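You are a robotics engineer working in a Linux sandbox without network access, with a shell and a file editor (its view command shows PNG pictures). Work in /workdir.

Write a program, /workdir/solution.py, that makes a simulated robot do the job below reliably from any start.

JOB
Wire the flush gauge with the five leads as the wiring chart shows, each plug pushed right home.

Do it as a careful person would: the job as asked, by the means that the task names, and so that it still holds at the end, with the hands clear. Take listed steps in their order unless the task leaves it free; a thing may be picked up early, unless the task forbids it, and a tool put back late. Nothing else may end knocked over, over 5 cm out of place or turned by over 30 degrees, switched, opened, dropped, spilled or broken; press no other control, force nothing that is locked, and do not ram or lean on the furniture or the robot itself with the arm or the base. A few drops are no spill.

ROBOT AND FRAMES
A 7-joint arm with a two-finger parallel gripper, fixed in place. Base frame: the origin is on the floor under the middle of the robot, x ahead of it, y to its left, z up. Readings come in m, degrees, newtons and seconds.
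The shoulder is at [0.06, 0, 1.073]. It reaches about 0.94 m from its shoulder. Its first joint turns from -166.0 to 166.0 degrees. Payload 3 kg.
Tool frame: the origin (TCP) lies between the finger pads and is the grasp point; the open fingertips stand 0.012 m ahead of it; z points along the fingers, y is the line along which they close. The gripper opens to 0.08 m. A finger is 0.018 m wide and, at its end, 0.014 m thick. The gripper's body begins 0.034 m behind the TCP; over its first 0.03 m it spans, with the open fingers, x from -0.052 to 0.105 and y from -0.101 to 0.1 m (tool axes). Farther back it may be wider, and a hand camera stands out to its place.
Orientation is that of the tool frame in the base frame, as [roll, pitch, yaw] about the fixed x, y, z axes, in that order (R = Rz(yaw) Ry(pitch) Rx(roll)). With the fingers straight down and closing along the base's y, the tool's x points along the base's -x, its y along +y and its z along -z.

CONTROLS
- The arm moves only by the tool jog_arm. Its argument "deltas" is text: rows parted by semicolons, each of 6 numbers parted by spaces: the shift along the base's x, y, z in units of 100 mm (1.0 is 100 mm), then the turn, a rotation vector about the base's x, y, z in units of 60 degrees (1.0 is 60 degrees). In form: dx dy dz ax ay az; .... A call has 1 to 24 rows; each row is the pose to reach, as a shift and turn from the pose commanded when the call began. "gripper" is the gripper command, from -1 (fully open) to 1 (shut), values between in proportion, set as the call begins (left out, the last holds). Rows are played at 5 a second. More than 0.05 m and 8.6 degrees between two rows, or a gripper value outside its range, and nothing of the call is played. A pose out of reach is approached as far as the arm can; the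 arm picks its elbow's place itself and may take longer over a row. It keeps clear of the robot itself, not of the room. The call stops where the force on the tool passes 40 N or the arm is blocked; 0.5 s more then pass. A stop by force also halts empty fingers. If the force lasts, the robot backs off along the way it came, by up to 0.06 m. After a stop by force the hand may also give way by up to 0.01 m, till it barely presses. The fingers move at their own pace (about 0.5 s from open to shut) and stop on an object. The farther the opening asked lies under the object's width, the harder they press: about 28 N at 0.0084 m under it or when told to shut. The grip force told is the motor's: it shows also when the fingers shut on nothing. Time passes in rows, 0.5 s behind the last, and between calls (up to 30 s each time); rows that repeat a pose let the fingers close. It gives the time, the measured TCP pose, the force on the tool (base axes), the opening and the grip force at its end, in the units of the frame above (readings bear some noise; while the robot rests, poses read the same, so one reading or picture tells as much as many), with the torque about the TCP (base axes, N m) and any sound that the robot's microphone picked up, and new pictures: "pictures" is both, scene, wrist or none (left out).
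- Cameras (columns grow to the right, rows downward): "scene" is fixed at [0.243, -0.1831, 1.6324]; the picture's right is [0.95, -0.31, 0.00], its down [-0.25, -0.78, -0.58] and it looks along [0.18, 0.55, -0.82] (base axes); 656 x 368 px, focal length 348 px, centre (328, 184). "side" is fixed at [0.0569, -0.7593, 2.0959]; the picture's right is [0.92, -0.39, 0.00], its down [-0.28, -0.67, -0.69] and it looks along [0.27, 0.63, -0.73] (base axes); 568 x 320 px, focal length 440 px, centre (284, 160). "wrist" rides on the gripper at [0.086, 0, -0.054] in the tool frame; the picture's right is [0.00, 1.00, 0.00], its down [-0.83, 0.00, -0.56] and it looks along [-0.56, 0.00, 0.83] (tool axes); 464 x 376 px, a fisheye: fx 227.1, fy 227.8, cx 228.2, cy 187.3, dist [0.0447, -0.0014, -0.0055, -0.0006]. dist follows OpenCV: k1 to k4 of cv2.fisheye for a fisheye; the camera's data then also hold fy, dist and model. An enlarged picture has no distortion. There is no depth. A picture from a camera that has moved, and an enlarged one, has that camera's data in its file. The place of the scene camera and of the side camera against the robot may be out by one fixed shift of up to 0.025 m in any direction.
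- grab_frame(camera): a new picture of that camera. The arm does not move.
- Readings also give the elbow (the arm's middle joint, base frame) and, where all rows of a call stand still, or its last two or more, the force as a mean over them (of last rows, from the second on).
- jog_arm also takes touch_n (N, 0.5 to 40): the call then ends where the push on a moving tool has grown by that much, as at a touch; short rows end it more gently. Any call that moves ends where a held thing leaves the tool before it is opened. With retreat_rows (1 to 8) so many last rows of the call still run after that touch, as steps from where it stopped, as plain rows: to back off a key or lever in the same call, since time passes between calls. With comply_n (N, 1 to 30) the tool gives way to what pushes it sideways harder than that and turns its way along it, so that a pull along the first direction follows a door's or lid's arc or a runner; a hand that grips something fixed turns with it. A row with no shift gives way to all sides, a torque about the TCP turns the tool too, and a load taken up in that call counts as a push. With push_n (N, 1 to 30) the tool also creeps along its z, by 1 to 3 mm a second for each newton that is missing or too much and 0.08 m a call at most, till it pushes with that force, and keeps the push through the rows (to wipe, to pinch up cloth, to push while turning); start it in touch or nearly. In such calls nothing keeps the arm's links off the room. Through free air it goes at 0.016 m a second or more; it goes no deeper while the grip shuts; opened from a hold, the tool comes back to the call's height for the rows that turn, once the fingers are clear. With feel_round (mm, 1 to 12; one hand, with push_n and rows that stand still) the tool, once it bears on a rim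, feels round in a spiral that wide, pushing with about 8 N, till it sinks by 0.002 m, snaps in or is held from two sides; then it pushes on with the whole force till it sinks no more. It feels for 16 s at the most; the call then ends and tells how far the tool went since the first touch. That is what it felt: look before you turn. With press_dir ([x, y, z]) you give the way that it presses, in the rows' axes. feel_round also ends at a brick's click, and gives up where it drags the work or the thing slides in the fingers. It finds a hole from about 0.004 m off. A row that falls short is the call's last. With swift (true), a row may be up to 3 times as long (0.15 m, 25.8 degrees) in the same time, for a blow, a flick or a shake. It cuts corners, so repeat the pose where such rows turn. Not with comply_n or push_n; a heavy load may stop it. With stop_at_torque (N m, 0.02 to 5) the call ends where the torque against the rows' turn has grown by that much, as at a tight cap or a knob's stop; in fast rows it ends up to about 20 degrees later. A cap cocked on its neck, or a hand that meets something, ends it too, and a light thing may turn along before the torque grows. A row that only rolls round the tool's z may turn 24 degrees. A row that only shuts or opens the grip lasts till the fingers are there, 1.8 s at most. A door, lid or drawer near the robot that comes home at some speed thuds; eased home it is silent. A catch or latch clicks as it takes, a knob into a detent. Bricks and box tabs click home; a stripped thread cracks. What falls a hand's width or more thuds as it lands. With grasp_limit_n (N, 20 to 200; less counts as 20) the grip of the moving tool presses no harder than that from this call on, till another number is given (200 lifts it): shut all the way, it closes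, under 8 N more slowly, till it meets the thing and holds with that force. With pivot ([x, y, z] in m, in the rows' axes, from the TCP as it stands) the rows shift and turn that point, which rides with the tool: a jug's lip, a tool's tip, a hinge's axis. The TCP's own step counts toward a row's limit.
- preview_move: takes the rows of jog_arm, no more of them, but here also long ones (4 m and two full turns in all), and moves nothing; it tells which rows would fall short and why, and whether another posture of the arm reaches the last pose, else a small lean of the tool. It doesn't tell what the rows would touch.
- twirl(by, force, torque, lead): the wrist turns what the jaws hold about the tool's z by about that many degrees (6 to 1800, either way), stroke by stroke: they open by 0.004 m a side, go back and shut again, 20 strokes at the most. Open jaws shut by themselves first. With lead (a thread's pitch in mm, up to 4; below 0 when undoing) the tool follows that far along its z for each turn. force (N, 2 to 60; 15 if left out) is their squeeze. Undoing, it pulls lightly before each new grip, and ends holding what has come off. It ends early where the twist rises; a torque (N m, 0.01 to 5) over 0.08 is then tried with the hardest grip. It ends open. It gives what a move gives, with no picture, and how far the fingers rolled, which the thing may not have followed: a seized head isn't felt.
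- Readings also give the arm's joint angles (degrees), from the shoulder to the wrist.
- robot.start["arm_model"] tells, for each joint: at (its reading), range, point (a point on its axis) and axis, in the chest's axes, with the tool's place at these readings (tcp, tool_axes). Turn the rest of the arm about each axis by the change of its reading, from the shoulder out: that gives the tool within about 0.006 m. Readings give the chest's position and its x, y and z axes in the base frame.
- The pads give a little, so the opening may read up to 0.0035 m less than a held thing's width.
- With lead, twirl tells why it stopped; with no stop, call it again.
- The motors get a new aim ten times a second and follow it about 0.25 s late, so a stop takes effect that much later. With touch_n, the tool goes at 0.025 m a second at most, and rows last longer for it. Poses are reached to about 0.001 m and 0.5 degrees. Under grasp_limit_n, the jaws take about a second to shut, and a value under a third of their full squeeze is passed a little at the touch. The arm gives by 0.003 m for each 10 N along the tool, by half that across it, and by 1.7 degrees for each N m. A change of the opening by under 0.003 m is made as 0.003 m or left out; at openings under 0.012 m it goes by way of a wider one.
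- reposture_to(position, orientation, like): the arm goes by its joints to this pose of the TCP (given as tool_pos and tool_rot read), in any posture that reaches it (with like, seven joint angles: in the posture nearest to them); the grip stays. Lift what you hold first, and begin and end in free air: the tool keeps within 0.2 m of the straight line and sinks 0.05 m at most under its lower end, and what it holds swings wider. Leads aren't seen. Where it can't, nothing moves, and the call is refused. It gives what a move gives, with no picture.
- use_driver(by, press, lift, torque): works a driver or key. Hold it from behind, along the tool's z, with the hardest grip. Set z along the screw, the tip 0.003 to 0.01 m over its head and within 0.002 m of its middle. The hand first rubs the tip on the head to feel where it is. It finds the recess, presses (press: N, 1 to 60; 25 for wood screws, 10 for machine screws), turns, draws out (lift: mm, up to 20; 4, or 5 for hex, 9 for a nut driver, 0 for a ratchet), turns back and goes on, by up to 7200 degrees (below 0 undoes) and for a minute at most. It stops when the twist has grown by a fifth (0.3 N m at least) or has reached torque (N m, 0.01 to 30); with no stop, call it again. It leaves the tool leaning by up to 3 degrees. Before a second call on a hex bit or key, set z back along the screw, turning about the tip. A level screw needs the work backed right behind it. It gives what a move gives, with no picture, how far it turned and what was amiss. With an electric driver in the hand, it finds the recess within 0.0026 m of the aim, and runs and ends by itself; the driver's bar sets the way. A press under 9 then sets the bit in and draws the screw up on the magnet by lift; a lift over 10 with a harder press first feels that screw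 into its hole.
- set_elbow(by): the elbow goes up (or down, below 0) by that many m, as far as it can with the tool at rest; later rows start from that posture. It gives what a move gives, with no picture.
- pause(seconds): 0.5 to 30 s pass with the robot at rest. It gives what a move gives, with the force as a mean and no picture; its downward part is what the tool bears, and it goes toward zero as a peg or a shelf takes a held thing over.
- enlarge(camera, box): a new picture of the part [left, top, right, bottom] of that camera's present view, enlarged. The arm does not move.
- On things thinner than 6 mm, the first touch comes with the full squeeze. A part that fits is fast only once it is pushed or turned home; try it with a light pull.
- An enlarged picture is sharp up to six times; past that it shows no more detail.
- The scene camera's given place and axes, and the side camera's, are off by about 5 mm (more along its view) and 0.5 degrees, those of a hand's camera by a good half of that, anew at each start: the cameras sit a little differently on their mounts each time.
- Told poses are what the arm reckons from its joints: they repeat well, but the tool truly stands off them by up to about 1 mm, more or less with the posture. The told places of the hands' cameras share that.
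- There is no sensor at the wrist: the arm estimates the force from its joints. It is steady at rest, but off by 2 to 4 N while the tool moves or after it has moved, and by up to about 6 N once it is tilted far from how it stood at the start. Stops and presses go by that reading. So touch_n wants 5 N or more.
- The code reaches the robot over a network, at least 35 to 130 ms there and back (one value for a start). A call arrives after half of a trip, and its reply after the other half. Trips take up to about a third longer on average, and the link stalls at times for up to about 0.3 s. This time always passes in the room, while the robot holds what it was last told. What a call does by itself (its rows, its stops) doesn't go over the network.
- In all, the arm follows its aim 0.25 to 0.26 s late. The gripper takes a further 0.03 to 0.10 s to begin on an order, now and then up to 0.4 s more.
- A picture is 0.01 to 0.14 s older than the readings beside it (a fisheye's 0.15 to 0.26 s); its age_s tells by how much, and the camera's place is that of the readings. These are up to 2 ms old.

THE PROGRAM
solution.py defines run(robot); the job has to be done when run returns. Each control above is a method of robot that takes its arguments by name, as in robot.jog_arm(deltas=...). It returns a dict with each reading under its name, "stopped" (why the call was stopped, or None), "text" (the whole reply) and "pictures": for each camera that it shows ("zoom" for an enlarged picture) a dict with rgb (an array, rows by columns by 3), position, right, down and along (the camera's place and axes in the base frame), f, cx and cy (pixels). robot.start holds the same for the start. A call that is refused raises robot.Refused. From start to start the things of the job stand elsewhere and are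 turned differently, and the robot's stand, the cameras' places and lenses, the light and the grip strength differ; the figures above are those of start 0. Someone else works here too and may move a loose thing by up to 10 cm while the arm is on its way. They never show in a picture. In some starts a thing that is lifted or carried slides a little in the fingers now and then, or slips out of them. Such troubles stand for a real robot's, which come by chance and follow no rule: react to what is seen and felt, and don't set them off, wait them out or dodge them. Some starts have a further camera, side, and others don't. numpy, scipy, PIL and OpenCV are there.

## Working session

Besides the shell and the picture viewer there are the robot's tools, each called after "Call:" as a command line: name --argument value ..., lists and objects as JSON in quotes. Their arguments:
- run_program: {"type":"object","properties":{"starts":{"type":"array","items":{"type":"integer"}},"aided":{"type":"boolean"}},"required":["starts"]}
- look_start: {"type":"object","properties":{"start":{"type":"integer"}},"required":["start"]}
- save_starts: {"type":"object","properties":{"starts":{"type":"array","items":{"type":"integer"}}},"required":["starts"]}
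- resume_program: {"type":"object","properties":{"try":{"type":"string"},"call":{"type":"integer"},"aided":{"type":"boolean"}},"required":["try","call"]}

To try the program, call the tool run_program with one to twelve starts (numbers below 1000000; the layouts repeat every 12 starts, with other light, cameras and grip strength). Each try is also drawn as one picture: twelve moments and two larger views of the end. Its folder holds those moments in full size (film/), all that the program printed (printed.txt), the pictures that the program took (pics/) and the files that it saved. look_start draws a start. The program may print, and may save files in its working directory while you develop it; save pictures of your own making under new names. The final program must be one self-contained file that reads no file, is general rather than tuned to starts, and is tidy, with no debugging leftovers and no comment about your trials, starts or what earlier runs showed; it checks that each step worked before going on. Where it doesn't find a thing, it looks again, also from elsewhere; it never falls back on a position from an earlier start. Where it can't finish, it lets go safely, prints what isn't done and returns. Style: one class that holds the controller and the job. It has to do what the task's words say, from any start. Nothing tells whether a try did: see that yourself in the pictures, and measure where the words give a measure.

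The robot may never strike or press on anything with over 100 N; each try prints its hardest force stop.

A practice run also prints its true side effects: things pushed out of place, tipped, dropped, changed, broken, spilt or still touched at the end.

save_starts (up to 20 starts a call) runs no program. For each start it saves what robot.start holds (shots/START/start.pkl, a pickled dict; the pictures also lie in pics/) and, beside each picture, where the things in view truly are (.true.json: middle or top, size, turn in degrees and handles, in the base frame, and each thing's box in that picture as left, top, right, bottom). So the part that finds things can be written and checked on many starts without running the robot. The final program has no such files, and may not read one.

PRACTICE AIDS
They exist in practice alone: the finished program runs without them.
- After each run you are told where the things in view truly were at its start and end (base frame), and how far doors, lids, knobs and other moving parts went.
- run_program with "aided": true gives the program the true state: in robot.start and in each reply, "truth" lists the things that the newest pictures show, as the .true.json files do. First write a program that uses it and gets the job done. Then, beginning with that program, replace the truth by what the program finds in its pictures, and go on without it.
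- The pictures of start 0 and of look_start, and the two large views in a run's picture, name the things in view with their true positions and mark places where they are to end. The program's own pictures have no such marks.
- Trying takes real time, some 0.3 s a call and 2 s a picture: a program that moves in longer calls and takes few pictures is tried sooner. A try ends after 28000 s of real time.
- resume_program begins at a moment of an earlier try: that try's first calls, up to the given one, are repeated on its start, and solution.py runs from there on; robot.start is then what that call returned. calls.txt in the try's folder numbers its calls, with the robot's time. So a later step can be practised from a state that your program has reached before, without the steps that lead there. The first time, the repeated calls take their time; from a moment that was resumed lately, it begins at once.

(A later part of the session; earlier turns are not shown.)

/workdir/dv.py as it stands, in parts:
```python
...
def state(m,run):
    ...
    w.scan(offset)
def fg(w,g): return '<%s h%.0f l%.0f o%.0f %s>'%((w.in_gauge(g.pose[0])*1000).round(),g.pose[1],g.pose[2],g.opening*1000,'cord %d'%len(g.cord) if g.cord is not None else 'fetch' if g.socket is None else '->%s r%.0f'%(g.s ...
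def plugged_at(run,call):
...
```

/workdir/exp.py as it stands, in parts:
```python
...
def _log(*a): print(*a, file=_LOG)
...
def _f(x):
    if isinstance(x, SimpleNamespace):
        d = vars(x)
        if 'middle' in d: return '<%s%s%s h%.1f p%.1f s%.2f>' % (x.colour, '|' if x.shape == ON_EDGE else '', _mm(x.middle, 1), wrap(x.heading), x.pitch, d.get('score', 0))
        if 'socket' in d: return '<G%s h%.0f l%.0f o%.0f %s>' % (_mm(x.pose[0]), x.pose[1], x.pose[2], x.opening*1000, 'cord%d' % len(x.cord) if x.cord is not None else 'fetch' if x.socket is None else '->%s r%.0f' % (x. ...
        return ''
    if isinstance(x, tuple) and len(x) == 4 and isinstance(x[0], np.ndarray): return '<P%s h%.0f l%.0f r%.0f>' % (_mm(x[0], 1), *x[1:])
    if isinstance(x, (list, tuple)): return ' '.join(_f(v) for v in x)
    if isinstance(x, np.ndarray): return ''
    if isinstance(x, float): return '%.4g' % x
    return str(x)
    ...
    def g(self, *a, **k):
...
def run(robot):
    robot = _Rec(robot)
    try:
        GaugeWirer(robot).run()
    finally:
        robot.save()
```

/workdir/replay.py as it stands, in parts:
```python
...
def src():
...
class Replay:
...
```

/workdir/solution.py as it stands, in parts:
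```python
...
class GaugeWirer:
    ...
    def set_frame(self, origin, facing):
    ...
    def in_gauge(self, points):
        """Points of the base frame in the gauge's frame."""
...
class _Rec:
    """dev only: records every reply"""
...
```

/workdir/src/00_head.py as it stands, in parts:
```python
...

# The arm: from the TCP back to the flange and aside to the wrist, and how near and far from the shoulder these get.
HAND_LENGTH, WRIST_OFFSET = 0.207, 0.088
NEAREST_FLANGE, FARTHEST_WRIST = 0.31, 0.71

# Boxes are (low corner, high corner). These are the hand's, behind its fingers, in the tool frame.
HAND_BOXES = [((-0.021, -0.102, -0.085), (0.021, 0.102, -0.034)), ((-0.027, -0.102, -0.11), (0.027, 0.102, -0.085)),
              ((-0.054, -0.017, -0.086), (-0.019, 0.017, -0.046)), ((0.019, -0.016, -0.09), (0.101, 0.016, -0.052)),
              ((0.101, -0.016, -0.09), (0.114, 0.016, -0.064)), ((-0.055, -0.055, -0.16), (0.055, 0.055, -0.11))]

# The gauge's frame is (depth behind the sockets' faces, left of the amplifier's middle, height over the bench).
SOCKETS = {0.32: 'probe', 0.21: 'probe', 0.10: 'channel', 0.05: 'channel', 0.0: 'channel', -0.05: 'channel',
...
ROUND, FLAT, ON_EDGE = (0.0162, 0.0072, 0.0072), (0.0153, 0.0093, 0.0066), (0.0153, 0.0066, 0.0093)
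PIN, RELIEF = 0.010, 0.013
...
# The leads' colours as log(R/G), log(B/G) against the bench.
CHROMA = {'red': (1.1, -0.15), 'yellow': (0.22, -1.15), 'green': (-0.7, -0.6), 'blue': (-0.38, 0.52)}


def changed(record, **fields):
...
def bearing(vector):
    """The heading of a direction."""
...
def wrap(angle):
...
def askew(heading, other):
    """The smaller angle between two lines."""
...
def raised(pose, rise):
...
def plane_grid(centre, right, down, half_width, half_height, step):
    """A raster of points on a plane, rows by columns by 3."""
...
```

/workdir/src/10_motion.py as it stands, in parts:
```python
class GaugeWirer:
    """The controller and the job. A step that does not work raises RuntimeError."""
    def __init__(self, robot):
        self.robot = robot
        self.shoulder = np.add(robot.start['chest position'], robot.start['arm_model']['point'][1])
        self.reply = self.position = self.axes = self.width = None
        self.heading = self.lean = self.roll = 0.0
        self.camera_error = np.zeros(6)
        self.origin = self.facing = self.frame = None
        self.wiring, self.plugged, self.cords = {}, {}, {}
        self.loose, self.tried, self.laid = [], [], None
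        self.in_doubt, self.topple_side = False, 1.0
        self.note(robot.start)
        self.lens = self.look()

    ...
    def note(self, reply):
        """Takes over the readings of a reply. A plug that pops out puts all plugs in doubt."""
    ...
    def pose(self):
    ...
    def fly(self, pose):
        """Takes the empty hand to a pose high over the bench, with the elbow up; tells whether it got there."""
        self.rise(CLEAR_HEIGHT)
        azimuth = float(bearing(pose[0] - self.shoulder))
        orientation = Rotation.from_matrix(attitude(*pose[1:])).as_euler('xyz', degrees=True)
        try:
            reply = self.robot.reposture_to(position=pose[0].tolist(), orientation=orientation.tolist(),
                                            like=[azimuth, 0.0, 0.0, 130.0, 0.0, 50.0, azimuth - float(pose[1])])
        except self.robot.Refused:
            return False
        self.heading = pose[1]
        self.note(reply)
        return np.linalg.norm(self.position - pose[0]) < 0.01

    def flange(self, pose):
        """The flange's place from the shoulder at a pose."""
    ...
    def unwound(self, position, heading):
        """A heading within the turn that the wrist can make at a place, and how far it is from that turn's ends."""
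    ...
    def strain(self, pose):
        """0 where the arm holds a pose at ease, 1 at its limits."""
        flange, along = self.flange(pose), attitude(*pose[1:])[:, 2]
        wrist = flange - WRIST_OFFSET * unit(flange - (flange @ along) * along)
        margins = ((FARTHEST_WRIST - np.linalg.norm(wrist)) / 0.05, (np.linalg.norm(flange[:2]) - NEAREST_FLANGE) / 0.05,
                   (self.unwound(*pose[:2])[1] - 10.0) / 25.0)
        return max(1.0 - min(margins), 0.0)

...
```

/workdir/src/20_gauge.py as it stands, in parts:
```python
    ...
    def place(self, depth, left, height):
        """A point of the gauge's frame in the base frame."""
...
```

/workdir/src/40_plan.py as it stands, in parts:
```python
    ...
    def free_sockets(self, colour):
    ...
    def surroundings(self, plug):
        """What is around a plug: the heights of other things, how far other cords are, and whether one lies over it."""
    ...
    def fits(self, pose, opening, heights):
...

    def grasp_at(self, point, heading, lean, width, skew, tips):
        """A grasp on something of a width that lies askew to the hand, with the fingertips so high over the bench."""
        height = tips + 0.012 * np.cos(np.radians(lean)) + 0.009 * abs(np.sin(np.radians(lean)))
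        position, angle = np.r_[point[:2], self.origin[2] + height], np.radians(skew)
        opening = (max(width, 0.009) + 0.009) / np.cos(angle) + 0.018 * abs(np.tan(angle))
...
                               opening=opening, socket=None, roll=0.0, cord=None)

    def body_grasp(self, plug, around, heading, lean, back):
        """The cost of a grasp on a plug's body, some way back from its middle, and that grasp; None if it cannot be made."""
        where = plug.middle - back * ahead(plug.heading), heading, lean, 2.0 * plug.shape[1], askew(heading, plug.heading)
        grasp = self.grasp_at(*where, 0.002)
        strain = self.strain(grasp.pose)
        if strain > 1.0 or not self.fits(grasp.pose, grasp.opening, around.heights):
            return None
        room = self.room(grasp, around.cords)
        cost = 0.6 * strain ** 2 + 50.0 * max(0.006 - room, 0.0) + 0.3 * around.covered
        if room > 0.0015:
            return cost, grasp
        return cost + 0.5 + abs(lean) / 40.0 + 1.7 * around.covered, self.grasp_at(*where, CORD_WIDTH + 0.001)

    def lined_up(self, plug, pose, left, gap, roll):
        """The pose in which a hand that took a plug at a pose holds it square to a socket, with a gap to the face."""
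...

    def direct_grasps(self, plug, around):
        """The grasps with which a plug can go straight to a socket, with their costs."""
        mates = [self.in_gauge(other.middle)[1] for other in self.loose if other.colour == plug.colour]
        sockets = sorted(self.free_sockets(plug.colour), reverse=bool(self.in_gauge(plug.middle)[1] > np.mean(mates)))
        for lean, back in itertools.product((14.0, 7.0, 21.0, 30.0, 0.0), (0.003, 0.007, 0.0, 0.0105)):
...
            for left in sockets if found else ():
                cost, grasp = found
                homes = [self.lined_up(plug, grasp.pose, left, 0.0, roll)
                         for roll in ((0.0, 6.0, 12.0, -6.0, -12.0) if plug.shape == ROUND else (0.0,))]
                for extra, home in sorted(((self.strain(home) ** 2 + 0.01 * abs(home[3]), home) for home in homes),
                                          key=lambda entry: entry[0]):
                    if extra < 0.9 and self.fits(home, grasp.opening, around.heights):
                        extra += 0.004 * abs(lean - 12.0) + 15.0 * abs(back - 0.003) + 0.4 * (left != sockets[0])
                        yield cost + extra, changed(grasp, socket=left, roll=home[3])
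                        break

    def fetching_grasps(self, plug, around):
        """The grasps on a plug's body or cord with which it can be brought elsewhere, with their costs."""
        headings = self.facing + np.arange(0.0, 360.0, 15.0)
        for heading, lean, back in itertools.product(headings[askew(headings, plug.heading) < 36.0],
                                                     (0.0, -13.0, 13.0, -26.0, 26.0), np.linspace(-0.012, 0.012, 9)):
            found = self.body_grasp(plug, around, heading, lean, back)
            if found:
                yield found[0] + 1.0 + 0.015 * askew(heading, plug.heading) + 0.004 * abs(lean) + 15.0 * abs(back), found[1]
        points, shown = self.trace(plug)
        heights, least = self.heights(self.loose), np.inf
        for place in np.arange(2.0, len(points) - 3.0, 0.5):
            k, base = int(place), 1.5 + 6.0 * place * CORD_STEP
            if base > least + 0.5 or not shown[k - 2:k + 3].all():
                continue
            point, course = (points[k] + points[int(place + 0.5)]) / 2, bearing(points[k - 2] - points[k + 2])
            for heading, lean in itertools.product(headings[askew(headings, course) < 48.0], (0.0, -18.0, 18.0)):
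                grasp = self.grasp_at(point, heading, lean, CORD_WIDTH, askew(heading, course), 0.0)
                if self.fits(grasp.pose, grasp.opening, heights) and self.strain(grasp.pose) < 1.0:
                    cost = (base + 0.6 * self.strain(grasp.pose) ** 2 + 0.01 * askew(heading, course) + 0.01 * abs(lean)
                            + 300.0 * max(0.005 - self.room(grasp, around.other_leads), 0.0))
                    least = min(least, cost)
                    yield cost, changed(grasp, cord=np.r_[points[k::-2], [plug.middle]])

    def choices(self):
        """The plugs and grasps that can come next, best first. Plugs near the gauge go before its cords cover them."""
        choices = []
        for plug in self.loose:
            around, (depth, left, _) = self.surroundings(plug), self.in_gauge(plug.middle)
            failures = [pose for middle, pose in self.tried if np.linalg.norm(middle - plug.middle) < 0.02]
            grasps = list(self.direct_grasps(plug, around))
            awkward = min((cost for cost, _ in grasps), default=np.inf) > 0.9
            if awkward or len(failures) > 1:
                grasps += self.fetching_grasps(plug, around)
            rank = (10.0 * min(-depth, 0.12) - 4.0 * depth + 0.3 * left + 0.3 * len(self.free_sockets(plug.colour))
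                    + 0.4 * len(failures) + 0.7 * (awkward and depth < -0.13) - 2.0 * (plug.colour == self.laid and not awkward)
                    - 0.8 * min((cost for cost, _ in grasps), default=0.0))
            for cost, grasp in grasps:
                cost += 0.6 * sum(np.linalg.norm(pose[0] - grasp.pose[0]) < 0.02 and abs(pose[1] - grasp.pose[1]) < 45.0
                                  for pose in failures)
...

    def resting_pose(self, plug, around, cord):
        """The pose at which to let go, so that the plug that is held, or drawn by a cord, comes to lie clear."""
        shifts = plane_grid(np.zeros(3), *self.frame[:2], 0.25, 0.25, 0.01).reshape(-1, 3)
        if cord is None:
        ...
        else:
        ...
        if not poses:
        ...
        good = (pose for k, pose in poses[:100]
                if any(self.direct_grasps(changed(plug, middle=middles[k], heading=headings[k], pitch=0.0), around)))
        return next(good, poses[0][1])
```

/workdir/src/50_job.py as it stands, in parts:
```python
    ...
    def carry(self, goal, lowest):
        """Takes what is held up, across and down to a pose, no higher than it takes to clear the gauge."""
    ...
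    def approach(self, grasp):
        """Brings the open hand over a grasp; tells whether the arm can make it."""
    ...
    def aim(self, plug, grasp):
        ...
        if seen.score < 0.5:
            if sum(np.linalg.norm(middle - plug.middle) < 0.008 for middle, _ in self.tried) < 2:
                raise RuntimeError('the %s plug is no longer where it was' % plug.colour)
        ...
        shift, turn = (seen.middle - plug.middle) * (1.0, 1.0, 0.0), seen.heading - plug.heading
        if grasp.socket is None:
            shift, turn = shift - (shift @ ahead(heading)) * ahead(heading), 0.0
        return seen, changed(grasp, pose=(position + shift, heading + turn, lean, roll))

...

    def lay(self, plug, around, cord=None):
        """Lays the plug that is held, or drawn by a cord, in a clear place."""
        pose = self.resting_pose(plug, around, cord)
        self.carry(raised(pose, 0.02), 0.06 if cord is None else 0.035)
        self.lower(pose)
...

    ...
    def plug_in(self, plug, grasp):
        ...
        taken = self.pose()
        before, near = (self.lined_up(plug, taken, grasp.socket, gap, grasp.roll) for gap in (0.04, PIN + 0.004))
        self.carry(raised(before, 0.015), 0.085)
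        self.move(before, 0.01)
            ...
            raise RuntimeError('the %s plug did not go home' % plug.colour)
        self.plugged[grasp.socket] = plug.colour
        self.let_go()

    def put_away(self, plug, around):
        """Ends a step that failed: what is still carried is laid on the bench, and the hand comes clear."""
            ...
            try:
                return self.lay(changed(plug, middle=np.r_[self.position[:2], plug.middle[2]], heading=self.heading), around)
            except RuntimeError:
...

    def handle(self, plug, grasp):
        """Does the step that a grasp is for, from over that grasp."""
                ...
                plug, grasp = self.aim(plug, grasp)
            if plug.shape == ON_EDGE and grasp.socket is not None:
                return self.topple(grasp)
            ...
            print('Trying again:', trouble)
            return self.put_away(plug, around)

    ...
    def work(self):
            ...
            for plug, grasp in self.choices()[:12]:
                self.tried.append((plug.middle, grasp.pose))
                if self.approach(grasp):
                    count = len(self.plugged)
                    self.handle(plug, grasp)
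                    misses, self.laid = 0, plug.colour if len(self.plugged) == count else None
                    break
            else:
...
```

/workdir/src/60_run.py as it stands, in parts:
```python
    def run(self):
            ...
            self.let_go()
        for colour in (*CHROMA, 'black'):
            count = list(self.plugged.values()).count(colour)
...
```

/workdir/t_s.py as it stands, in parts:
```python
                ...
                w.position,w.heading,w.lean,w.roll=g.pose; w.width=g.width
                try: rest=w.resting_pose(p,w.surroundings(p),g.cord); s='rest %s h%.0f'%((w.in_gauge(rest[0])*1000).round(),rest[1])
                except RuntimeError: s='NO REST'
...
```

```bash
cd /workdir; grep -n "40 N\|passed\|blocked\|REACH" runs/020_start4/log.txt | cut -c1-220 | head -8; python - <<'E'
p='src/00_head.py'; s=open(p).read()
a=s.index("              ((-0.054, -0.017"); b=s.index("# The gauge's frame is")
s=s[:a]+'''              ((-0.052, -0.017, -0.086), (-0.02, 0.017, -0.045)), ((0.02, -0.019, -0.09), (0.056, 0.019, -0.05)),
              ((0.056, -0.014, -0.09), (0.098, 0.014, -0.05)), ((0.098, -0.014, -0.095), (0.122, 0.014, -0.068)),
              ((-0.055, -0.055, -0.16), (0.055, 0.055, -0.11))]

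'''+s[b:]
open(p,'w').write(s)

p='src/40_plan.py'; s=open(p).read()
a=s.index("    def grasp_at("); b=s.index("    def body_grasp(")
s=s[:a]+'''    def grasp_at(self, point, heading, lean, width, skew, tips):
        """A grasp on something of a width that lies askew to the hand, with the fingertips so high over the bench."""
        height = tips + 0.012 * np.cos(np.radians(lean)) + 0.009 * abs(np.sin(np.radians(lean)))
        aside, angle = max(self.in_gauge(point)[0] + 0.024, 0.0), np.radians(skew)
        position = np.r_[point[:2], self.origin[2] + height] - aside * self.frame[0]
        opening = (width + 0.005) / np.cos(angle) + 0.018 * np.tan(angle) + max(0.013 - width, 0.004) + 2.0 * aside
        return SimpleNamespace(pose=(position, self.unwound(position, heading)[0], lean, 0.0), width=width,
                               opening=min(opening, 0.08), direct=False, roll=0.0, cord=None)

'''+s[b:]
a=s.index("    def direct_grasps("); b=s.index("    def fetching_grasps(")
s=s[:a]+'''    def direct_grasps(self, plug, around, left):
        """The grasps with which a plug can go straight to a socket, with their costs."""
        for lean, back in itertools.product((14.0, 7.0, 21.0, 30.0, 0.0), (0.003, 0.007, 0.0, 0.0105)):
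            found = self.body_grasp(plug, around, plug.heading, lean, back)
            if not found:
                continue
            cost, grasp = found
            homes = [self.lined_up(plug, grasp.pose, left, 0.0, roll)
                     for roll in ((0.0, 6.0, 12.0, -6.0, -12.0) if plug.shape == ROUND else (0.0,))]
            for extra, home in sorted(((self.strain(home) ** 2 + 0.01 * abs(home[3]), home) for home in homes),
                                      key=lambda entry: entry[0]):
                if extra < 0.9 and self.fits(home, grasp.opening, around.heights):
                    extra += 0.004 * abs(lean - 12.0) + 15.0 * abs(back - 0.003)
                    yield cost + extra, changed(grasp, direct=True, roll=home[3])
                    break

'''+s[b:]
s=s.replace("headings[askew(headings, course) < 48.0]","headings[askew(headings, course) < 62.0]")
s=s.replace("0.01 * askew(heading, course) + 0.01 * abs(lean)","(askew(heading, course) / 55.0) ** 2 + 0.01 * abs(lean)")
a=s.index("    def choices("); b=s.index("    def resting_pose(")
s=s[:a]+'''    def pairing(self, colour):
        """A socket and the direct grasps for each loose plug of a lead, if possible so that the cord does not cross itself."""
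        plugs = sorted((plug for plug in self.loose if plug.colour == colour), key=lambda plug: self.in_gauge(plug.middle)[1])
        arounds, sockets, options = [self.surroundings(plug) for plug in plugs], sorted(self.free_sockets(colour)), []
        for crossed, order in enumerate(itertools.permutations(sockets)):
            pairs = [(*pair, list(self.direct_grasps(*pair))) for pair in zip(plugs, arounds, order)]
            options.append((0.6 * crossed + sum(min([2.0] + [cost for cost, _ in pair[3]]) for pair in pairs), pairs))
        return min(options, key=lambda option: option[0])[1]

    def upset(self, plug, left):
        """A cost for what plugging in does to the loose plugs: a first end drags its mate, a second makes a loop over some."""
        places = [(other.colour, *self.in_gauge(other.middle)[:2]) for other in self.loose if other is not plug]
        if len(self.free_sockets(plug.colour)) == 2:
            return sum(6.0 * max(np.hypot(depth + 0.15, side - left) - 0.3, 0.0)
                       for colour, depth, side in places if colour == plug.colour)
        low, high = sorted(self.wiring[plug.colour])
        return 1.2 + 0.3 * sum(depth < -0.1 and low - 0.04 < side < high + 0.04 for _, depth, side in places)

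    def choices(self):
        """The plugs and grasps that can come next, best first. Plugs are fetched while few cords hang in the way."""
        choices = []
        for colour in self.wiring:
            for plug, around, left, direct in self.pairing(colour):
                failures = [pose for middle, pose in self.tried[colour] if np.linalg.norm(middle - plug.middle) < 0.02]
                grasps = [(2.8 + self.upset(plug, left) + cost, grasp) for cost, grasp in direct]
                if not direct or len(failures) > 1:
                    grasps += self.fetching_grasps(plug, around)
                for cost, grasp in grasps:
                    cost += 0.3 * len(self.tried[colour]) + 0.6 * sum(
                        np.linalg.norm(pose[0] - grasp.pose[0]) < 0.02 and abs(pose[1] - grasp.pose[1]) < 45.0 for pose in failures)
                    choices.append((cost, plug, changed(grasp, socket=left)))
        return [choice[1:] for choice in sorted(choices, key=lambda choice: choice[0])]

'''+s[b:]
s=s.replace('''    def resting_pose(self, plug, around, cord):''','''    def resting_pose(self, plug, around, grasp):''')
s=s.replace('''        shifts = plane_grid(np.zeros(3), *self.frame[:2], 0.25, 0.25, 0.01).reshape(-1, 3)''','''        cord, shifts = grasp.cord, plane_grid(np.zeros(3), *self.frame[:2], 0.25, 0.25, 0.01).reshape(-1, 3)''')
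s=s.replace('''                if any(self.direct_grasps(changed(plug, middle=middles[k], heading=headings[k], pitch=0.0), around)))''','''                if any(self.direct_grasps(changed(plug, middle=middles[k], heading=headings[k], pitch=0.0), around, grasp.socket)))''')
open(p,'w').write(s)

p='src/50_job.py'; s=open(p).read()
s=s.replace("for middle, _ in self.tried) < 2","for middle, _ in self.tried[plug.colour]) < 2")
s=s.replace("        if grasp.socket is None:\n            shift","        if not grasp.direct:\n            shift")
s=s.replace('''    def lay(self, plug, around, cord=None):''','''    def lay(self, plug, around, grasp):''')
s=s.replace("pose = self.resting_pose(plug, around, cord)","pose = self.resting_pose(plug, around, grasp)").replace("0.06 if cord is None else 0.035","0.06 if grasp.cord is None else 0.035")
s=s.replace("def put_away(self, plug, around):","def put_away(self, plug, around, grasp):").replace("heading=self.heading), around)","heading=self.heading), around, changed(grasp, cord=None))")
s=s.replace("plug.shape == ON_EDGE and grasp.socket is not None","plug.shape == ON_EDGE and grasp.direct")
s=s.replace("            if grasp.socket is None:\n                return self.lay(plug, around, grasp.cord)","            if not grasp.direct:\n                return self.lay(plug, around, grasp)")
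s=s.replace("return self.put_away(plug, around)","return self.put_away(plug, around, grasp)")
s=s.replace("        self.plugged[grasp.socket] = plug.colour\n","        self.plugged[grasp.socket], self.tried[plug.colour] = plug.colour, []\n")
s=s.replace('''                self.tried.append((plug.middle, grasp.pose))
                if self.approach(grasp):
                    count = len(self.plugged)
                    self.handle(plug, grasp)
                    misses, self.laid = 0, plug.colour if len(self.plugged) == count else None
''','''                self.tried[plug.colour].append((plug.middle, grasp.pose))
                if self.approach(grasp):
                    self.handle(plug, grasp)
                    misses = 0
''')
open(p,'w').write(s)
p='src/10_motion.py'; s=open(p).read()
s=s.replace("        self.loose, self.tried, self.laid = [], [], None\n","        self.loose, self.tried = [], {colour: [] for colour in COLOURS}\n")
open(p,'w').write(s)
p='src/00_head.py'; s=open(p).read()
s=s.replace("'blue': (-0.38, 0.52)}\n","'blue': (-0.38, 0.52)}\nCOLOURS = (*CHROMA, 'black')\n")
open(p,'w').write(s)
p='src/60_run.py'; s=open(p).read()
s=s.replace("(*CHROMA, 'black')","COLOURS")
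open(p,'w').write(s)
for p in ('exp.py','dv.py','t_s.py','t_plan.py'):
    s=open(p).read()
    s=s.replace("if 'socket' in d:","if 'direct' in d:").replace("'fetch' if x.socket is None","'fetch' if not x.direct").replace("'fetch' if g.socket is None","'fetch' if not g.direct").replace("if g.socket is None","if not g.direct").replace("w.surroundings(p),g.cord)","w.surroundings(p),g)")
    if p=='exp.py':
        s=s.replace('''    robot = _Rec(robot)
    try:
''','''    robot = _Rec(robot)
    if _RESUME:
        robot.start = {**robot.start, **_RESUME['start']}
        def _survey(self):
            v = _RESUME['state']; self.set_frame(np.array(v[:3]) - [0, 0, 0.045], v[3]); self.camera_error = np.array(v[4:]); self.plugged = dict(_RESUME['plugged']); _log('STATE', *v)
        GaugeWirer.find_gauge = GaugeWirer.read_labels = lambda *a: None; GaugeWirer.survey_gauge = _survey
        GaugeWirer.read_chart = lambda *a: {'red': (0.32, 0.05), 'yellow': (0.21, 0.1), 'green': (-0.21, -0.05), 'blue': (-0.3, 0.0), 'black': (-0.1, -0.4)}
    try:
''').replace("_CAP = ","_RESUME = None\n_CAP = ",1)
    open(p,'w').write(s)
E
cat > mkres.py <<'E'
"""python mkres.py RUN CALL SECONDS [extra.py]: builds solution.py for resume_program"""
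from dv import *; import sys,os
run,call,secs=sys.argv[1],int(sys.argv[2]),float(sys.argv[3]); R=Replay(run)
v=[float(x) for x in [l for l in open(f'runs/{run}/log.txt') if l.startswith('STATE')][0].split()[1:]]
i=call-1
while 'clock' not in R.calls[i][2]: i-=1
res=dict(state=v,plugged=plugged_at(run,call),start={'arm_model':{'point':[list(map(float,p)) for p in R.start['arm_model']['point']]},'chest position':list(map(float,R.start['chest position']))})
os.system('sh mk.sh '+' '.join(sys.argv[4:]))
open('solution.py','a').write('\n_RESUME = %r\n_CAP = %f\n'%(res,R.calls[i][2]['clock']+secs)); print(res['plugged'])
print([l for l in open(f'runs/{run}/calls.txt')][call-2:call+1])
E
python t_s.py 019_start0:29 019_start9:29 019_start4:29 019_start0:434
```

```text
8:   ! #48 (-69.7,-400.4,55.3) h0 l30 F[-0.6, 0.6, 0.0] w0.0176   OUT OF REACH
10:   ! #52 (-20.0,-400.6,55.6) h0 l34 F[-0.1, -0.6, -0.5] w0.0176   OUT OF REACH
11:   ! #53 (-30.6,-400.9,56.3) h0 l33 F[1.1, 2.8, -1.2] w0.0176   OUT OF REACH
12:   ! #56 (-164.3,-400.1,105.4) h178 l-17 F[0.2, 0.2, 0.9] w0.0176   OUT OF REACH
14:   ! #61 (-83.0,-400.5,41.7) h178 l-28 F[-0.5, 0.7, -0.5] w0.0176   OUT OF REACH
16:   ! #67 (-160.7,-399.9,30.6) h178 l-8 F[-0.4, 1.5, 1.3] w0.0176   OUT OF REACH
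17:   ! #69 (-147.7,-399.5,31.4) h178 l-8 F[-0.4, -0.2, 0.2] w0.0176   OUT OF REACH
18:   ! #70 (-147.7,-399.5,31.4) h178 l-8 F[-0.3, -0.1, 0.3] w0.0176   OUT OF REACH
019_start0:29 10 cpu 5.7
   1 yellow [-226. -263.] <[-226. -263.   17.] h90 l-26 o23 fetch> rest [-156. -223.   17.] h120
   2 green [-103. -430.] <[-103. -433.   16.] h75 l13 o29 fetch> rest [-123. -473.   16.] h135
   3 blue [ -42. -434.] <[ -41. -443.   17.] h75 l26 o31 fetch> rest [-141. -503.   17.] h105
   4 black [-22. 258.] <[-24. 264.  16.] h90 l13 o37 fetch> rest [-154.  284.   16.] h90
   5 black [-130. -326.] <[-130. -326.   17.] h75 l0 o28 fetch> rest [-150. -256.   14.] h105
   6 green [-17. 151.] <[-24. 154.  17.] h90 l0 o42 fetch> rest [-164.  184.   14.] h90
   7 red [-308. -339.] <[-301. -176.   14.] h75 l-18 o18 cord 15> rest [-211.   74.   16.] h75
   8 red [-288.  254.] <[-288.  251.   16.] h90 l14 o23 ->0.05 r0> 
   9 blue [-106.  148.] <[-106.  145.   16.] h90 l14 o23 ->0.0 r0> 
   10 yellow [-232.  333.] <[-232.  330.   16.] h90 l14 o23 ->0.21 r0> 
019_start9:29 10 cpu 3.3
   1 black [-65. 148.] <[-65. 148.  16.] h90 l-13 o28 fetch> rest [-225.  208.   16.] h90
   2 black [ -58. -443.] <[ -58. -452.   17.] h-90 l-26 o28 fetch> rest [-158. -442.   17.] h-90
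   3 green [ -30. -255.] <[ -29. -258.   14.] h90 l0 o29 fetch> rest [-149. -438.   14.] h90
   4 red [-281. -338.] <[-281. -338.   17.] h120 l26 o37 fetch> rest [-181. -438.   17.] h120
   5 yellow [-222. -188.] <[-222. -185.   17.] h-95 l30 o23 ->0.1 r0> 
   6 yellow [-163.  405.] <[-163.  402.   16.] h85 l14 o23 ->0.21 r0> 
   7 green [-147.  327.] <[-145.  317.   17.] h100 l0 o23 ->-0.05 r0> 
   8 blue [-159.  240.] <[-159.  229.   17.] h90 l0 o23 ->0.0 r0> 
   9 blue [-154. -355.] <[-154. -352.   15.] h-90 l7 o23 ->-0.3 r0> 
   10 red [-264.  257.] <[-264.  254.   16.] h90 l14 o23 ->0.32 r0> 
019_start4:29 10 cpu 1.5
   1 yellow [ -54. -159.] <[ -54. -159.   14.] h90 l0 o25 fetch> rest [-144. -409.   14.] h120
   2 black [-41. 356.] <[-44. 293.  12.] h75 l0 o21 cord 5> rest [-154.  323.   14.] h75
   3 yellow [-156.  428.] <[-155.  425.   16.] h100 l21 o23 ->0.21 r0> 
   4 blue [-151.  291.] <[-151.  280.   17.] h90 l0 o23 ->0.0 r0> 
   5 green [-217. -444.] <[-216. -434.   14.] h-95 l0 o23 ->-0.21 r0> 
   6 red [-264.  408.] <[-263.  405.   16.] h100 l14 o23 ->0.32 r0> 
   7 green [-169.  149.] <[-170.  139.   17.] h85 l0 o23 ->-0.05 r0> 
   8 red [-170. -182.] <[-170. -179.   18.] h-85 l7 o23 ->0.05 r0> 
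   9 blue [-158. -302.] <[-158. -299.   16.] h-90 l21 o23 ->-0.3 r0> 
   10 black [-112. -231.] <[-111. -221.   17.] h-95 l30 o28 ->-0.4 r0> 
019_start0:434 4 cpu 3.0
   1 black [-134. -471.] <[-134. -471.   14.] h45 l0 o29 fetch> rest [-114. -501.   14.] h-15
   2 yellow [-235. -258.] <[-235. -258.   17.] h90 l-26 o23 fetch> rest [-175. -198.   17.] h120
   3 red [-310. -354.] <[-302. -175.   14.] h75 l-18 o19 cord 17> rest [-192.   75.   16.] h75
   4 green [-48. 100.] <[ -53. -162.   12.] h90 l0 o21 cord 25> rest [-133. -392.   14.] h90
```

```bash
cd /workdir; python - <<'E'
from dv import *
R=Replay('020_start4')
for i in (25,26,44,45,47,48,49,51,52,53):
    n,k,r=R.calls[i]; print(i,n,r['tool_pos'],r['tool_rot'],r['joint angles'],r['elbow'],[l for l in r['text'].split('\n') if 'reach' in l or 'stopp' in l][:1])
for i,(n,k,r) in enumerate(R.calls):
    if r.get('stopped') and 'as was asked' not in r['stopped']: print(i,r['stopped'],r['tool_pos'],r['tool_rot'])
print(R.start['arm_model']['range'])
R=Replay('019_start4'); n,k,r=R.calls[220]; print(r['tool_pos'],r['tool_rot'],r['joint angles'],r['elbow'],[l for l in r['text'].split('\n') if 'reach' in l or 'stopp' in l][:1])
E
```

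```text
25 jog_arm [0.4871, -0.0669, 0.9605] [-180.0, 15.1, -179.6] [28.1, -18.3, -41.7, 157.6, -22.0, 22.9, 5.2] [0.05, -0.068, 1.3919] []
26 reposture_to [0.4541, -0.1093, 0.94] [180.0, 0.0, -179.8] [-18.0, -11.2, 2.6, 153.2, 0.9, 38.0, -16.3] [0.0799, -0.003, 1.3989] []
44 pause [0.4841, -0.1092, 0.7946] [179.7, 29.9, 180.0] [-41.0, 27.5, 20.1, 159.1, -6.4, -32.5, -19.1] [0.2399, -0.119, 1.318] []
45 jog_arm [0.531, -0.1095, 0.7949] [-180.0, 30.3, -179.9] [-37.1, 29.4, 19.5, 151.8, -3.4, -28.2, -18.9] [0.255, -0.112, 1.3099] []
47 jog_arm [0.4844, -0.1093, 0.795] [-179.8, 29.7, -179.8] [-39.7, 27.1, 19.1, 159.1, -6.0, -32.4, -18.9] [0.2419, -0.1151, 1.3189] []
48 jog_arm [0.4845, -0.1098, 0.7953] [-179.9, 30.2, -179.9] [-45.3, 28.4, 25.3, 159.2, -1.4, -33.0, -24.3] [0.2368, -0.1289, 1.3151] ['out of reach, approached as far as the arm can: row 1 (row 1: joint 6 at its end (1 is at the shoulder); short by 0.001 m and 4.0 degrees)']
49 pause [0.4846, -0.1097, 0.7955] [-179.9, 30.2, -179.9] [-45.2, 28.4, 25.3, 159.2, -1.3, -33.0, -24.3] [0.2371, -0.1279, 1.3157] []
51 jog_arm [0.5368, -0.1098, 0.7955] [179.9, 33.8, -180.0] [-42.2, 32.6, 24.9, 151.4, -0.5, -32.9, -24.0] [0.2559, -0.1309, 1.299] ["stopped in row 5: the force on the tool changed by as much as was asked; the commanded pose now lies on the row's line, as far along as the tool got"]
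52 jog_arm [0.5342, -0.11, 0.7956] [179.9, 33.7, -180.0] [-42.3, 32.4, 24.9, 151.9, -0.6, -33.0, -24.0] [0.255, -0.131, 1.3] ['out of reach, approached as far as the arm can: row 1 (row 1: joint 6 at its end (1 is at the shoulder); short by 0.023 m and 0.0 degrees)']
53 jog_arm [0.5236, -0.1103, 0.7963] [179.7, 33.3, 179.9] [-43.4, 31.6, 25.2, 153.5, -1.6, -33.3, -23.6] [0.2509, -0.132, 1.3029] ['out of reach, approached as far as the arm can: row 1 (row 1: joint 6 at its end (1 is at the shoulder); short by 0.023 m and 1.0 degrees)']
97 stopped in row 23: the force on the tool passed its limit at 40 N (the readings are from after the stop); the commanded pose is now the measured one [0.5359, -0.1889, 0.7709] [179.4, -0.4, 90.2]
[[-164.0, 164.0], [-99.0, 99.0], [-164.0, 164.0], [6.0, 174.0], [-164.0, 164.0], [-33.0, 179.0], [-209.0, 119.0]]
[0.5351, -0.0092, 0.9016] [-179.7, 20.0, -179.8] [-130.5, -27.9, 114.6, 129.0, -118.2, -31.9, 119.0] [0.2329, 0.0869, 1.3361] ['out of reach, approached as far as the arm can: row 3 (row 3: joint 6, 7 at its end (1 is at the shoulder); short by 0.029 m and 0.0 degrees)']
```

```bash
cd /workdir; cat > t_q.py <<'E'
from dv import *; import sys
m=src(); R,w=state(m,sys.argv[1])
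for i in range(int(sys.argv[2]),int(sys.argv[3])):
    n,k,r=R.calls[i]
    if isinstance(r,str): print(i,n,r); continue
    if 'tool_pos' not in r: print(i,n); continue
    w.note(r); print(i,n[:5],'t%.0f'%r['clock'],(w.in_gauge(w.position)*1000).round(1),'h%.0f l%.0f r%.0f'%(w.heading,w.lean,w.roll),'F',r['wrist_force'],'w',r['gripper_width'],[int(q) for q in r['joint angles']],r.get('heard') or '',(r['stopped'] or '')[:45],[l[45:150] for l in r['text'].split('\n') if 'reach' in l][:1] or '')
E
python t_q.py 019_start4 205 224; python t_q.py 019_start4 129 140; python - <<'E'
from dv import *
R=Replay('020_start4'); print(R.start['arm_model'])
E
```

```text
205 repos t398 [-155.7 -298.6  220. ] h-90 l21 r-0 F [1.0, 2.7, 2.5] w 0.027 [-22, -29, 31, 163, -8, 44, 101]   
206 preview_move
207 jog_a t400 [-156.  -299.7   66.5] h-90 l21 r0 F [-0.7, 2.7, 3.0] w 0.023 [-101, -18, 110, 164, -16, 12, 115]   
208 pause t402 [-156.1 -299.6   66.6] h-90 l21 r0 F [-0.6, 2.9, 3.0] w 0.023 [-101, -18, 110, 164, -16, 12, 115]   
209 enlarge
210 jog_a t403 [-156.2 -299.6   66.6] h-90 l21 r0 F [-0.1, 2.8, 3.5] w 0.023 [-100, -18, 110, 164, -14, 12, 114]   
211 jog_a t406 [-155.8 -299.9   24.3] h-90 l21 r0 F [0.8, 2.4, 1.0] w 0.023 [-115, -27, 132, 162, 7, 4, 100]   
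212 jog_a t408 [-156.1 -299.4   16.1] h-90 l21 r0 F [0.5, 1.5, 1.4] w 0.023 [-118, -29, 135, 161, 7, 3, 100]   
213 jog_a t409 [-156.1 -299.4   16.1] h-90 l21 r0 F [0.5, 1.4, 1.3] w 0.0137 [-118, -29, 135, 161, 7, 3, 100]   
214 jog_a t414 [ -60.2 -300.7   69.1] h0 l21 r0 F [1.8, 0.2, 0.6] w 0.0137 [-150, -24, 138, 153, -52, -23, 47]   
215 jog_a t415 [ -59.4 -300.    53.6] h0 l21 r-0 F [-0.5, 0.9, 0.3] w 0.0137 [-150, -27, 139, 152, -51, -24, 47]   
216 jog_a t417 [ -33.9 -299.9   53.5] h0 l21 r-0 F [-1.2, 1.1, -0.1] w 0.0137 [-153, -29, 140, 145, -61, -22, 58]   
217 jog_a t422 [ -19.1 -299.5   53.9] h0 l19 r-0 F [-2.5, 1.0, -0.4] w 0.0137 [-163, -27, 150, 141, -71, -16, 65] snap stopped in row 5: it sank and bears again, or 
218 jog_a t424 [ -19.1 -299.4   53.9] h0 l19 r-0 F [-1.0, 1.4, 0.5] w 0.0227 [-163, -27, 150, 141, -71, -16, 65]   
219 jog_a t425 [ -18.7 -299.8  103.7] h0 l19 r-0 F [-1.0, 0.0, 0.9] w 0.0227 [-146, -28, 131, 131, -108, -24, 106]   
220 jog_a t427 [ -19.4 -299.5  161.8] h0 l20 r-0 F [-0.3, 0.7, 0.4] w 0.0227 [-130, -27, 114, 129, -118, -31, 119]   ['n: row 3 (row 3: joint 6, 7 at its end (1 is at the shoulder); short by 0.029 m and 0.0 degrees)']
221 repos t431 [-109.5 -399.2  289.8] h0 l-12 r-0 F [-0.4, 1.2, 2.1] w 0.0227 [-21, -16, 7, 140, -1, 67, -14]   
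222 pause t433 [-109.4 -399.4  289.9] h-0 l-12 r-0 F [-0.5, 1.1, 2.0] w 0.0227 [-21, -16, 7, 140, -1, 67, -14]   
223 enlarge
129 jog_a t241 [-112.  -225.4   16.4] h-97 l14 r0 F [0.3, 1.8, 1.2] w 0.0277 [-115, -30, 140, 150, 29, 15, 94]   
130 jog_a t242 [-112.  -225.4   16.4] h-97 l14 r0 F [0.5, 1.8, 1.1] w 0.018 [-115, -30, 140, 150, 29, 15, 94]   
131 jog_a t248 [ -58.8 -100.6   69.2] h0 l14 r0 F [0.1, 1.7, 0.9] w 0.018 [-133, -19, 160, 148, 4, 0, 24]   
132 jog_a t249 [ -58.1 -100.2   54.9] h1 l14 r-0 F [1.1, 1.9, -0.4] w 0.018 [-134, -22, 162, 147, 4, -1, 23]   
133 jog_a t251 [-33.4 -99.5  54.3] h0 l14 r-0 F [-0.2, 2.7, 1.6] w 0.018 [-137, -24, 163, 143, 5, 0, 22]   
134 jog_a t269 [-24.3 -99.3  56.4] h-0 l13 r-0 F [-14.0, -0.8, 3.2] w 0.018 [-128, -26, 157, 140, 31, 5, 2]   
135 jog_a t271 [-19.6 -99.1  55.4] h-0 l12 r-0 F [-4.6, 0.6, 1.2] w 0.018 [-128, -26, 157, 139, 31, 6, 1] snap stopped in row 7: the force on the tool chang 
136 jog_a t272 [-19.6 -99.1  55.4] h-0 l12 r-0 F [-1.1, 0.6, 0.6] w 0.027 [-128, -26, 157, 139, 31, 6, 1]   
137 jog_a t274 [-19.7 -99.5 105.8] h-0 l12 r-0 F [0.2, 1.5, -0.3] w 0.027 [-116, -20, 144, 141, 24, 12, 7]   
138 jog_a t276 [-19.2 -99.6 219.9] h-0 l12 r-0 F [-2.1, -0.9, 1.1] w 0.027 [-96, 1, 118, 141, -13, 28, 33]   
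139 repos t280 [-110.1 -399.6  289.8] h0 l-12 r0 F [0.7, 0.9, 1.6] w 0.027 [-22, -16, 7, 140, -1, 67, -15]   
{'at': [72.68, -12.24, 0.8, 136.73, 0.2, 55.58, 73.32], 'range': [[-164.0, 164.0], [-99.0, 99.0], [-164.0, 164.0], [6.0, 174.0], [-164.0, 164.0], [-33.0, 179.0], [-209.0, 119.0]], 'point': [[0.06, 0.0, 0.0], [0.06, 0.0, 0.0], [0.0401, -0.064, 0.3088], [0.0629, 0.0133, 0.3263], [0.1667, 0.3614, 0.1769], [0.1667, 0.3614, 0.1769], [0.1919, 0.4456, 0.0698]], 'axis': [[0.0, 0.0, 1.0], [-0.9547, 0.2976, 0.0], [-0.0631, -0.2024, 0.9773], [-0.9587, 0.2845, -0.003], [0.2361, 0.7897, -0.5662], [-0.9581, 0.2864, -0.0001], [-0.0002, -0.0011, -1.0]], 'slides': [False, False, False, False, False, False, False], 'tcp': [0.1919, 0.4455, -0.0302], 'tool_axes': [[-1.0, -0.0007, 0.0002], [-0.0007, 1.0, -0.0011], [-0.0002, -0.0011, -1.0]]}
```

```bash
cd /workdir; python - <<'E'
p='src/00_head.py'; s=open(p).read()
s=s.replace('''# The arm: from the TCP back to the flange and aside to the wrist, and how near and far from the shoulder these get.
HAND_LENGTH, WRIST_OFFSET = 0.207, 0.088
NEAREST_FLANGE, FARTHEST_WRIST = 0.31, 0.71
''','''# The arm's lengths, how near and far from the shoulder it gets, and how far the hand bends back from the forearm.
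UPPER_ARM, FOREARM, WRIST_OFFSET, HAND_LENGTH = 0.327, 0.393, 0.088, 0.207
NEAREST_FLANGE, FARTHEST_WRIST, BACK_BEND = 0.31, 0.71, 23.0
''')
open(p,'w').write(s)
p='src/10_motion.py'; s=open(p).read()
a=s.index("        margins = ((FARTHEST"); b=s.index("        return max(1.0 - min(margins)")
s=s[:a]+'''        reach, radius = np.linalg.norm(wrist), np.linalg.norm(flange[:2])
        slope = np.arcsin(wrist[2] / reach) - np.arccos(min((FOREARM ** 2 + reach ** 2 - UPPER_ARM ** 2) / (2.0 * FOREARM * reach), 1.0))
        bend = np.degrees(np.arctan2(along[2], along[:2] @ flange[:2] / radius) - slope)
        margins = ((FARTHEST_WRIST - reach) / 0.05, (radius - NEAREST_FLANGE) / 0.05, wrap(BACK_BEND - bend) / 8.0,
                   (self.unwound(*pose[:2])[1] - 10.0) / 25.0)
'''+s[b:]
s=s.replace("azimuth = float(bearing(pose[0] - self.shoulder))","azimuth = float(bearing(self.flange(pose)))")
open(p,'w').write(s)
p='src/40_plan.py'; s=open(p).read()
s=s.replace("(14.0, 7.0, 21.0, 30.0, 0.0), (0.003, 0.007, 0.0, 0.0105)","(14.0, 7.0, 21.0, 28.0, 0.0), (0.003, 0.007, 0.0, 0.012)")
open(p,'w').write(s)
p='src/50_job.py'; s=open(p).read()
s=s.replace("for gap in (0.04, PIN + 0.004)","for gap in (PIN + 0.018, PIN + 0.004)").replace("self.carry(raised(before, 0.015), 0.085)","self.carry(raised(before, 0.015), 0.105)")
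open(p,'w').write(s)
E
python - <<'E'
from dv import *
m=src(); R,w=state(m,'019_start0')
for d in (-0.07,-0.055,-0.027):
  for l in (14,21,28,30): print(d,l,round(w.strain((w.place(d,-0.4,0.055),0.,l,0.)),2),end=' | ')
E
python t_s.py 019_start0:434; python mkres.py 019_start0 434 200
```

```text
-0.07 14 0.0 | -0.07 21 0.2 | -0.07 28 0.83 | -0.07 30 1.28 | -0.055 14 0.0 | -0.055 21 0.0 | -0.055 28 0.59 | -0.055 30 1.03 | -0.027 14 0.0 | -0.027 21 0.0 | -0.027 28 0.16 | -0.027 30 0.59 | 019_start0:434 4 cpu 3.7
   1 black [-134. -471.] <[-134. -471.   14.] h45 l0 o29 fetch> rest [-114. -501.   14.] h-15
   2 yellow [-235. -258.] <[-235. -258.   17.] h90 l-26 o23 fetch> rest [-175. -198.   17.] h120
   3 red [-310. -354.] <[-302. -175.   14.] h75 l-18 o19 cord 17> rest [-192.   75.   16.] h75
   4 green [-48. 100.] <[ -53. -162.   12.] h90 l0 o21 cord 25> rest [-133. -392.   14.] h90
{-0.1: 'black', 0.0: 'blue', -0.21: 'green', -0.3: 'blue', 0.21: 'yellow', 0.05: 'red'}
['433 781.1 s jog_arm\n', '434 782.9 s jog_arm\n', '435 784.5 s jog_arm\n']
```

Call:
resume_program --try "019_start0" --call 434 --aided true

```text
start 0: the program ran to its end; ended at 1026 s after 144 calls; force stops 0; side effects: none; picture: runs/021_start0/film.png
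truly, at the start (base frame, m): red lead middle [0.256, 0.347, 0.743]; red plug middle [0.265, 0.643, 0.747], turned -2.0 degrees; red plug middle [0.246, 0.052, 0.747], turned 178.0 degrees; yellow lead middle [0.323, 0.425, 0.743]; yellow plug middle [0.321, 0.721, 0.747], turned 1.0 degrees; yellow plug middle [0.327, 0.13, 0.747], turned -180.0 degrees; green lead middle [0.491, 0.25, 0.743]; green plug middle [0.536, 0.54, 0.747], turned -9.0 degrees; green plug middle [0.451, -0.038, 0.747], turned -179.0 degrees; blue lead middle [0.459, 0.246, 0.743]; blue plug middle [0.448, 0.538, 0.747], turned -3.0 degrees; blue plug middle [0.512, -0.042, 0.747], turned -176.0 degrees; black lead middle [0.489, 0.352, 0.743]; black plug middle [0.53, 0.645, 0.746], turned -7.0 degrees; black plug middle [0.423, 0.066, 0.746], turned 162.0 degrees
truly, at the end (base frame, m): red lead middle [0.32, 0.301, 0.752]; red plug middle [0.537, 0.44, 0.785], turned -90.0 degrees; red plug middle [0.244, 0.038, 0.748], turned 177.0 degrees; yellow lead middle [0.359, 0.444, 0.751]; yellow plug middle [0.536, 0.6, 0.785], turned -90.0 degrees; yellow plug middle [0.377, 0.184, 0.748], turned -149.0 degrees; green lead middle [0.489, 0.218, 0.754]; green plug middle [0.505, 0.446, 0.748], turned -171.0 degrees; green plug middle [0.536, 0.18, 0.786], turned -89.0 degrees; blue lead middle [0.398, 0.241, 0.757]; blue plug middle [0.537, 0.39, 0.785], turned -90.0 degrees; blue plug middle [0.537, 0.091, 0.785], turned -91.0 degrees; black lead middle [0.455, 0.128, 0.751]; black plug middle [0.536, 0.29, 0.785], turned -89.0 degrees; black plug middle [0.349, -0.046, 0.746], turned -88.0 degrees
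Stopped: CAP
Not done: the red lead has 1 of its 2 plugs in.
Not done: the yellow lead has 1 of its 2 plugs in.
Not done: the green lead has 1 of its 2 plugs in.
Not done: the black lead has 1 of its 2 plugs in.
```

```bash
cd /workdir; python lg.py 021_start0 0 999 f
```

```text
#1-14 t801 scan bla(-134,-471,-130) gre(-49,100,95) red(-310,-354,-95) yel(-235,-258,-90) plugged 6
#14 t801 CHOICE <G(-134,-471,14) h45 l0 o29 fetch>
#17-19 t813 sight <black(-135.9,-472.0,6.8) h-129.6 s0.81> from <black(-134.0,-471.0,7.2) h-129.9 s0.91> TRUE bla(-134,-470,6) h50 t90
#19-23 t820 take at (-134.7,-470.6,13.7) F[-0.8, 1.1, 1.9] w0.0182
#23-23 t820 resting_pose <P(-104.7,-500.6,14.0) h-15 l-0 r0>
#23-28 t831 lay at (-104.7,-500.3,64.0) F[-1.1, 0.7, -1.4] w0.0272
#28-41 t848 scan bla(-124,-539,-140) gre(-50,50,100) red(-310,-354,-95) yel(-235,-257,-90) plugged 6
#41 t848 CHOICE <G(-235,-257,17) h90 l-26 o23 fetch>
#44-46 t860 sight <yellow(-235.2,-256.1,7.4) h-89.9 s0.75> from <yellow(-235.0,-257.0,7.2) h-89.9 s0.95> TRUE yel(-235,-254,8) h-90 t90
#46-50 t867 take at (-235.8,-257.0,17.0) F[0.2, 0.4, 2.2] w0.0137
#50-50 t867 resting_pose <P(-175.8,-207.0,16.7) h120 l-26 r0>
#50-55 t876 lay at (-176.0,-206.8,66.8) F[-0.3, 1.2, -2.2] w0.0227
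#55-68 t896 scan bla(-124,-539,-140) gre(-50,56,95) red(-310,-354,-95) yel(-176,-208,-60) plugged 6
#68 t896 CHOICE <G(-124,-539,14) h45 l0 o29 fetch>
#71-73 t906 sight <black(-125.0,-538.7,6.8) h-140.4 s0.82> from <black(-124.0,-539.0,7.2) h-139.9 s0.87> TRUE bla(-123,-537,6) h40 t90
#73-79 t915 take at (-124.4,-538.4,15.9) F[-0.7, 1.1, -0.7] w0.0183
#79-79 t915 resting_pose <P(-144.4,-498.4,14.0) h75 l-0 r0>
#79-88 t927 lay at (-144.4,-498.0,66.6) F[-0.8, 1.3, -1.0] w0.0272
#88-101 t947 scan bla(-150,-507,-145) gre(-48,51,100) red(-310,-354,-95) yel(-176,-208,-60) plugged 6
#101 t947 CHOICE <G(-150,-507,14) h30 l0 o29 fetch>
#104-106 t958 sight <black(-150.5,-508.4,6.8) h-142.4 s0.79> from <black(-150.0,-507.0,7.2) h-144.9 s0.90> TRUE bla(-148,-507,6) h37 t90
#106-110 t965 take at (-149.8,-507.3,14.1) F[-0.8, 2.0, 1.3] w0.0182
#110-110 t965 resting_pose <P(-129.8,-467.3,14.0) h-30 l0 r0>
#110-115 t976 lay at (-130.2,-467.7,63.8) F[-1.4, 3.0, -1.4] w0.0272
#115-128 t996 scan bla(-157,-506,-160) gre(-49,50,100) red(-310,-354,-95) yel(-175,-208,-60) plugged 6
#128 t996 CHOICE <G(-116,-491,12) h30 l0 o19 cord3>
! #133 (-117.3,-491.0,12.4) h30 l-0 F[0.2, 2.4, 0.5] w0.0192 TOUCH
#131-137 t1014 take at (-117.1,-491.0,13.3) F[-0.3, 2.2, -0.4] w0.0027
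#137-137 t1014 resting_pose <P(-167.1,-421.0,14.0) h30 l-0 r0>
#137-142 t1023 lay at (-167.4,-420.7,63.8) F[-0.9, 0.7, -1.0] w0.0116
#1-142 work TROUBLE CAP | at (-167.4,-420.7,63.8) w0.0116
```

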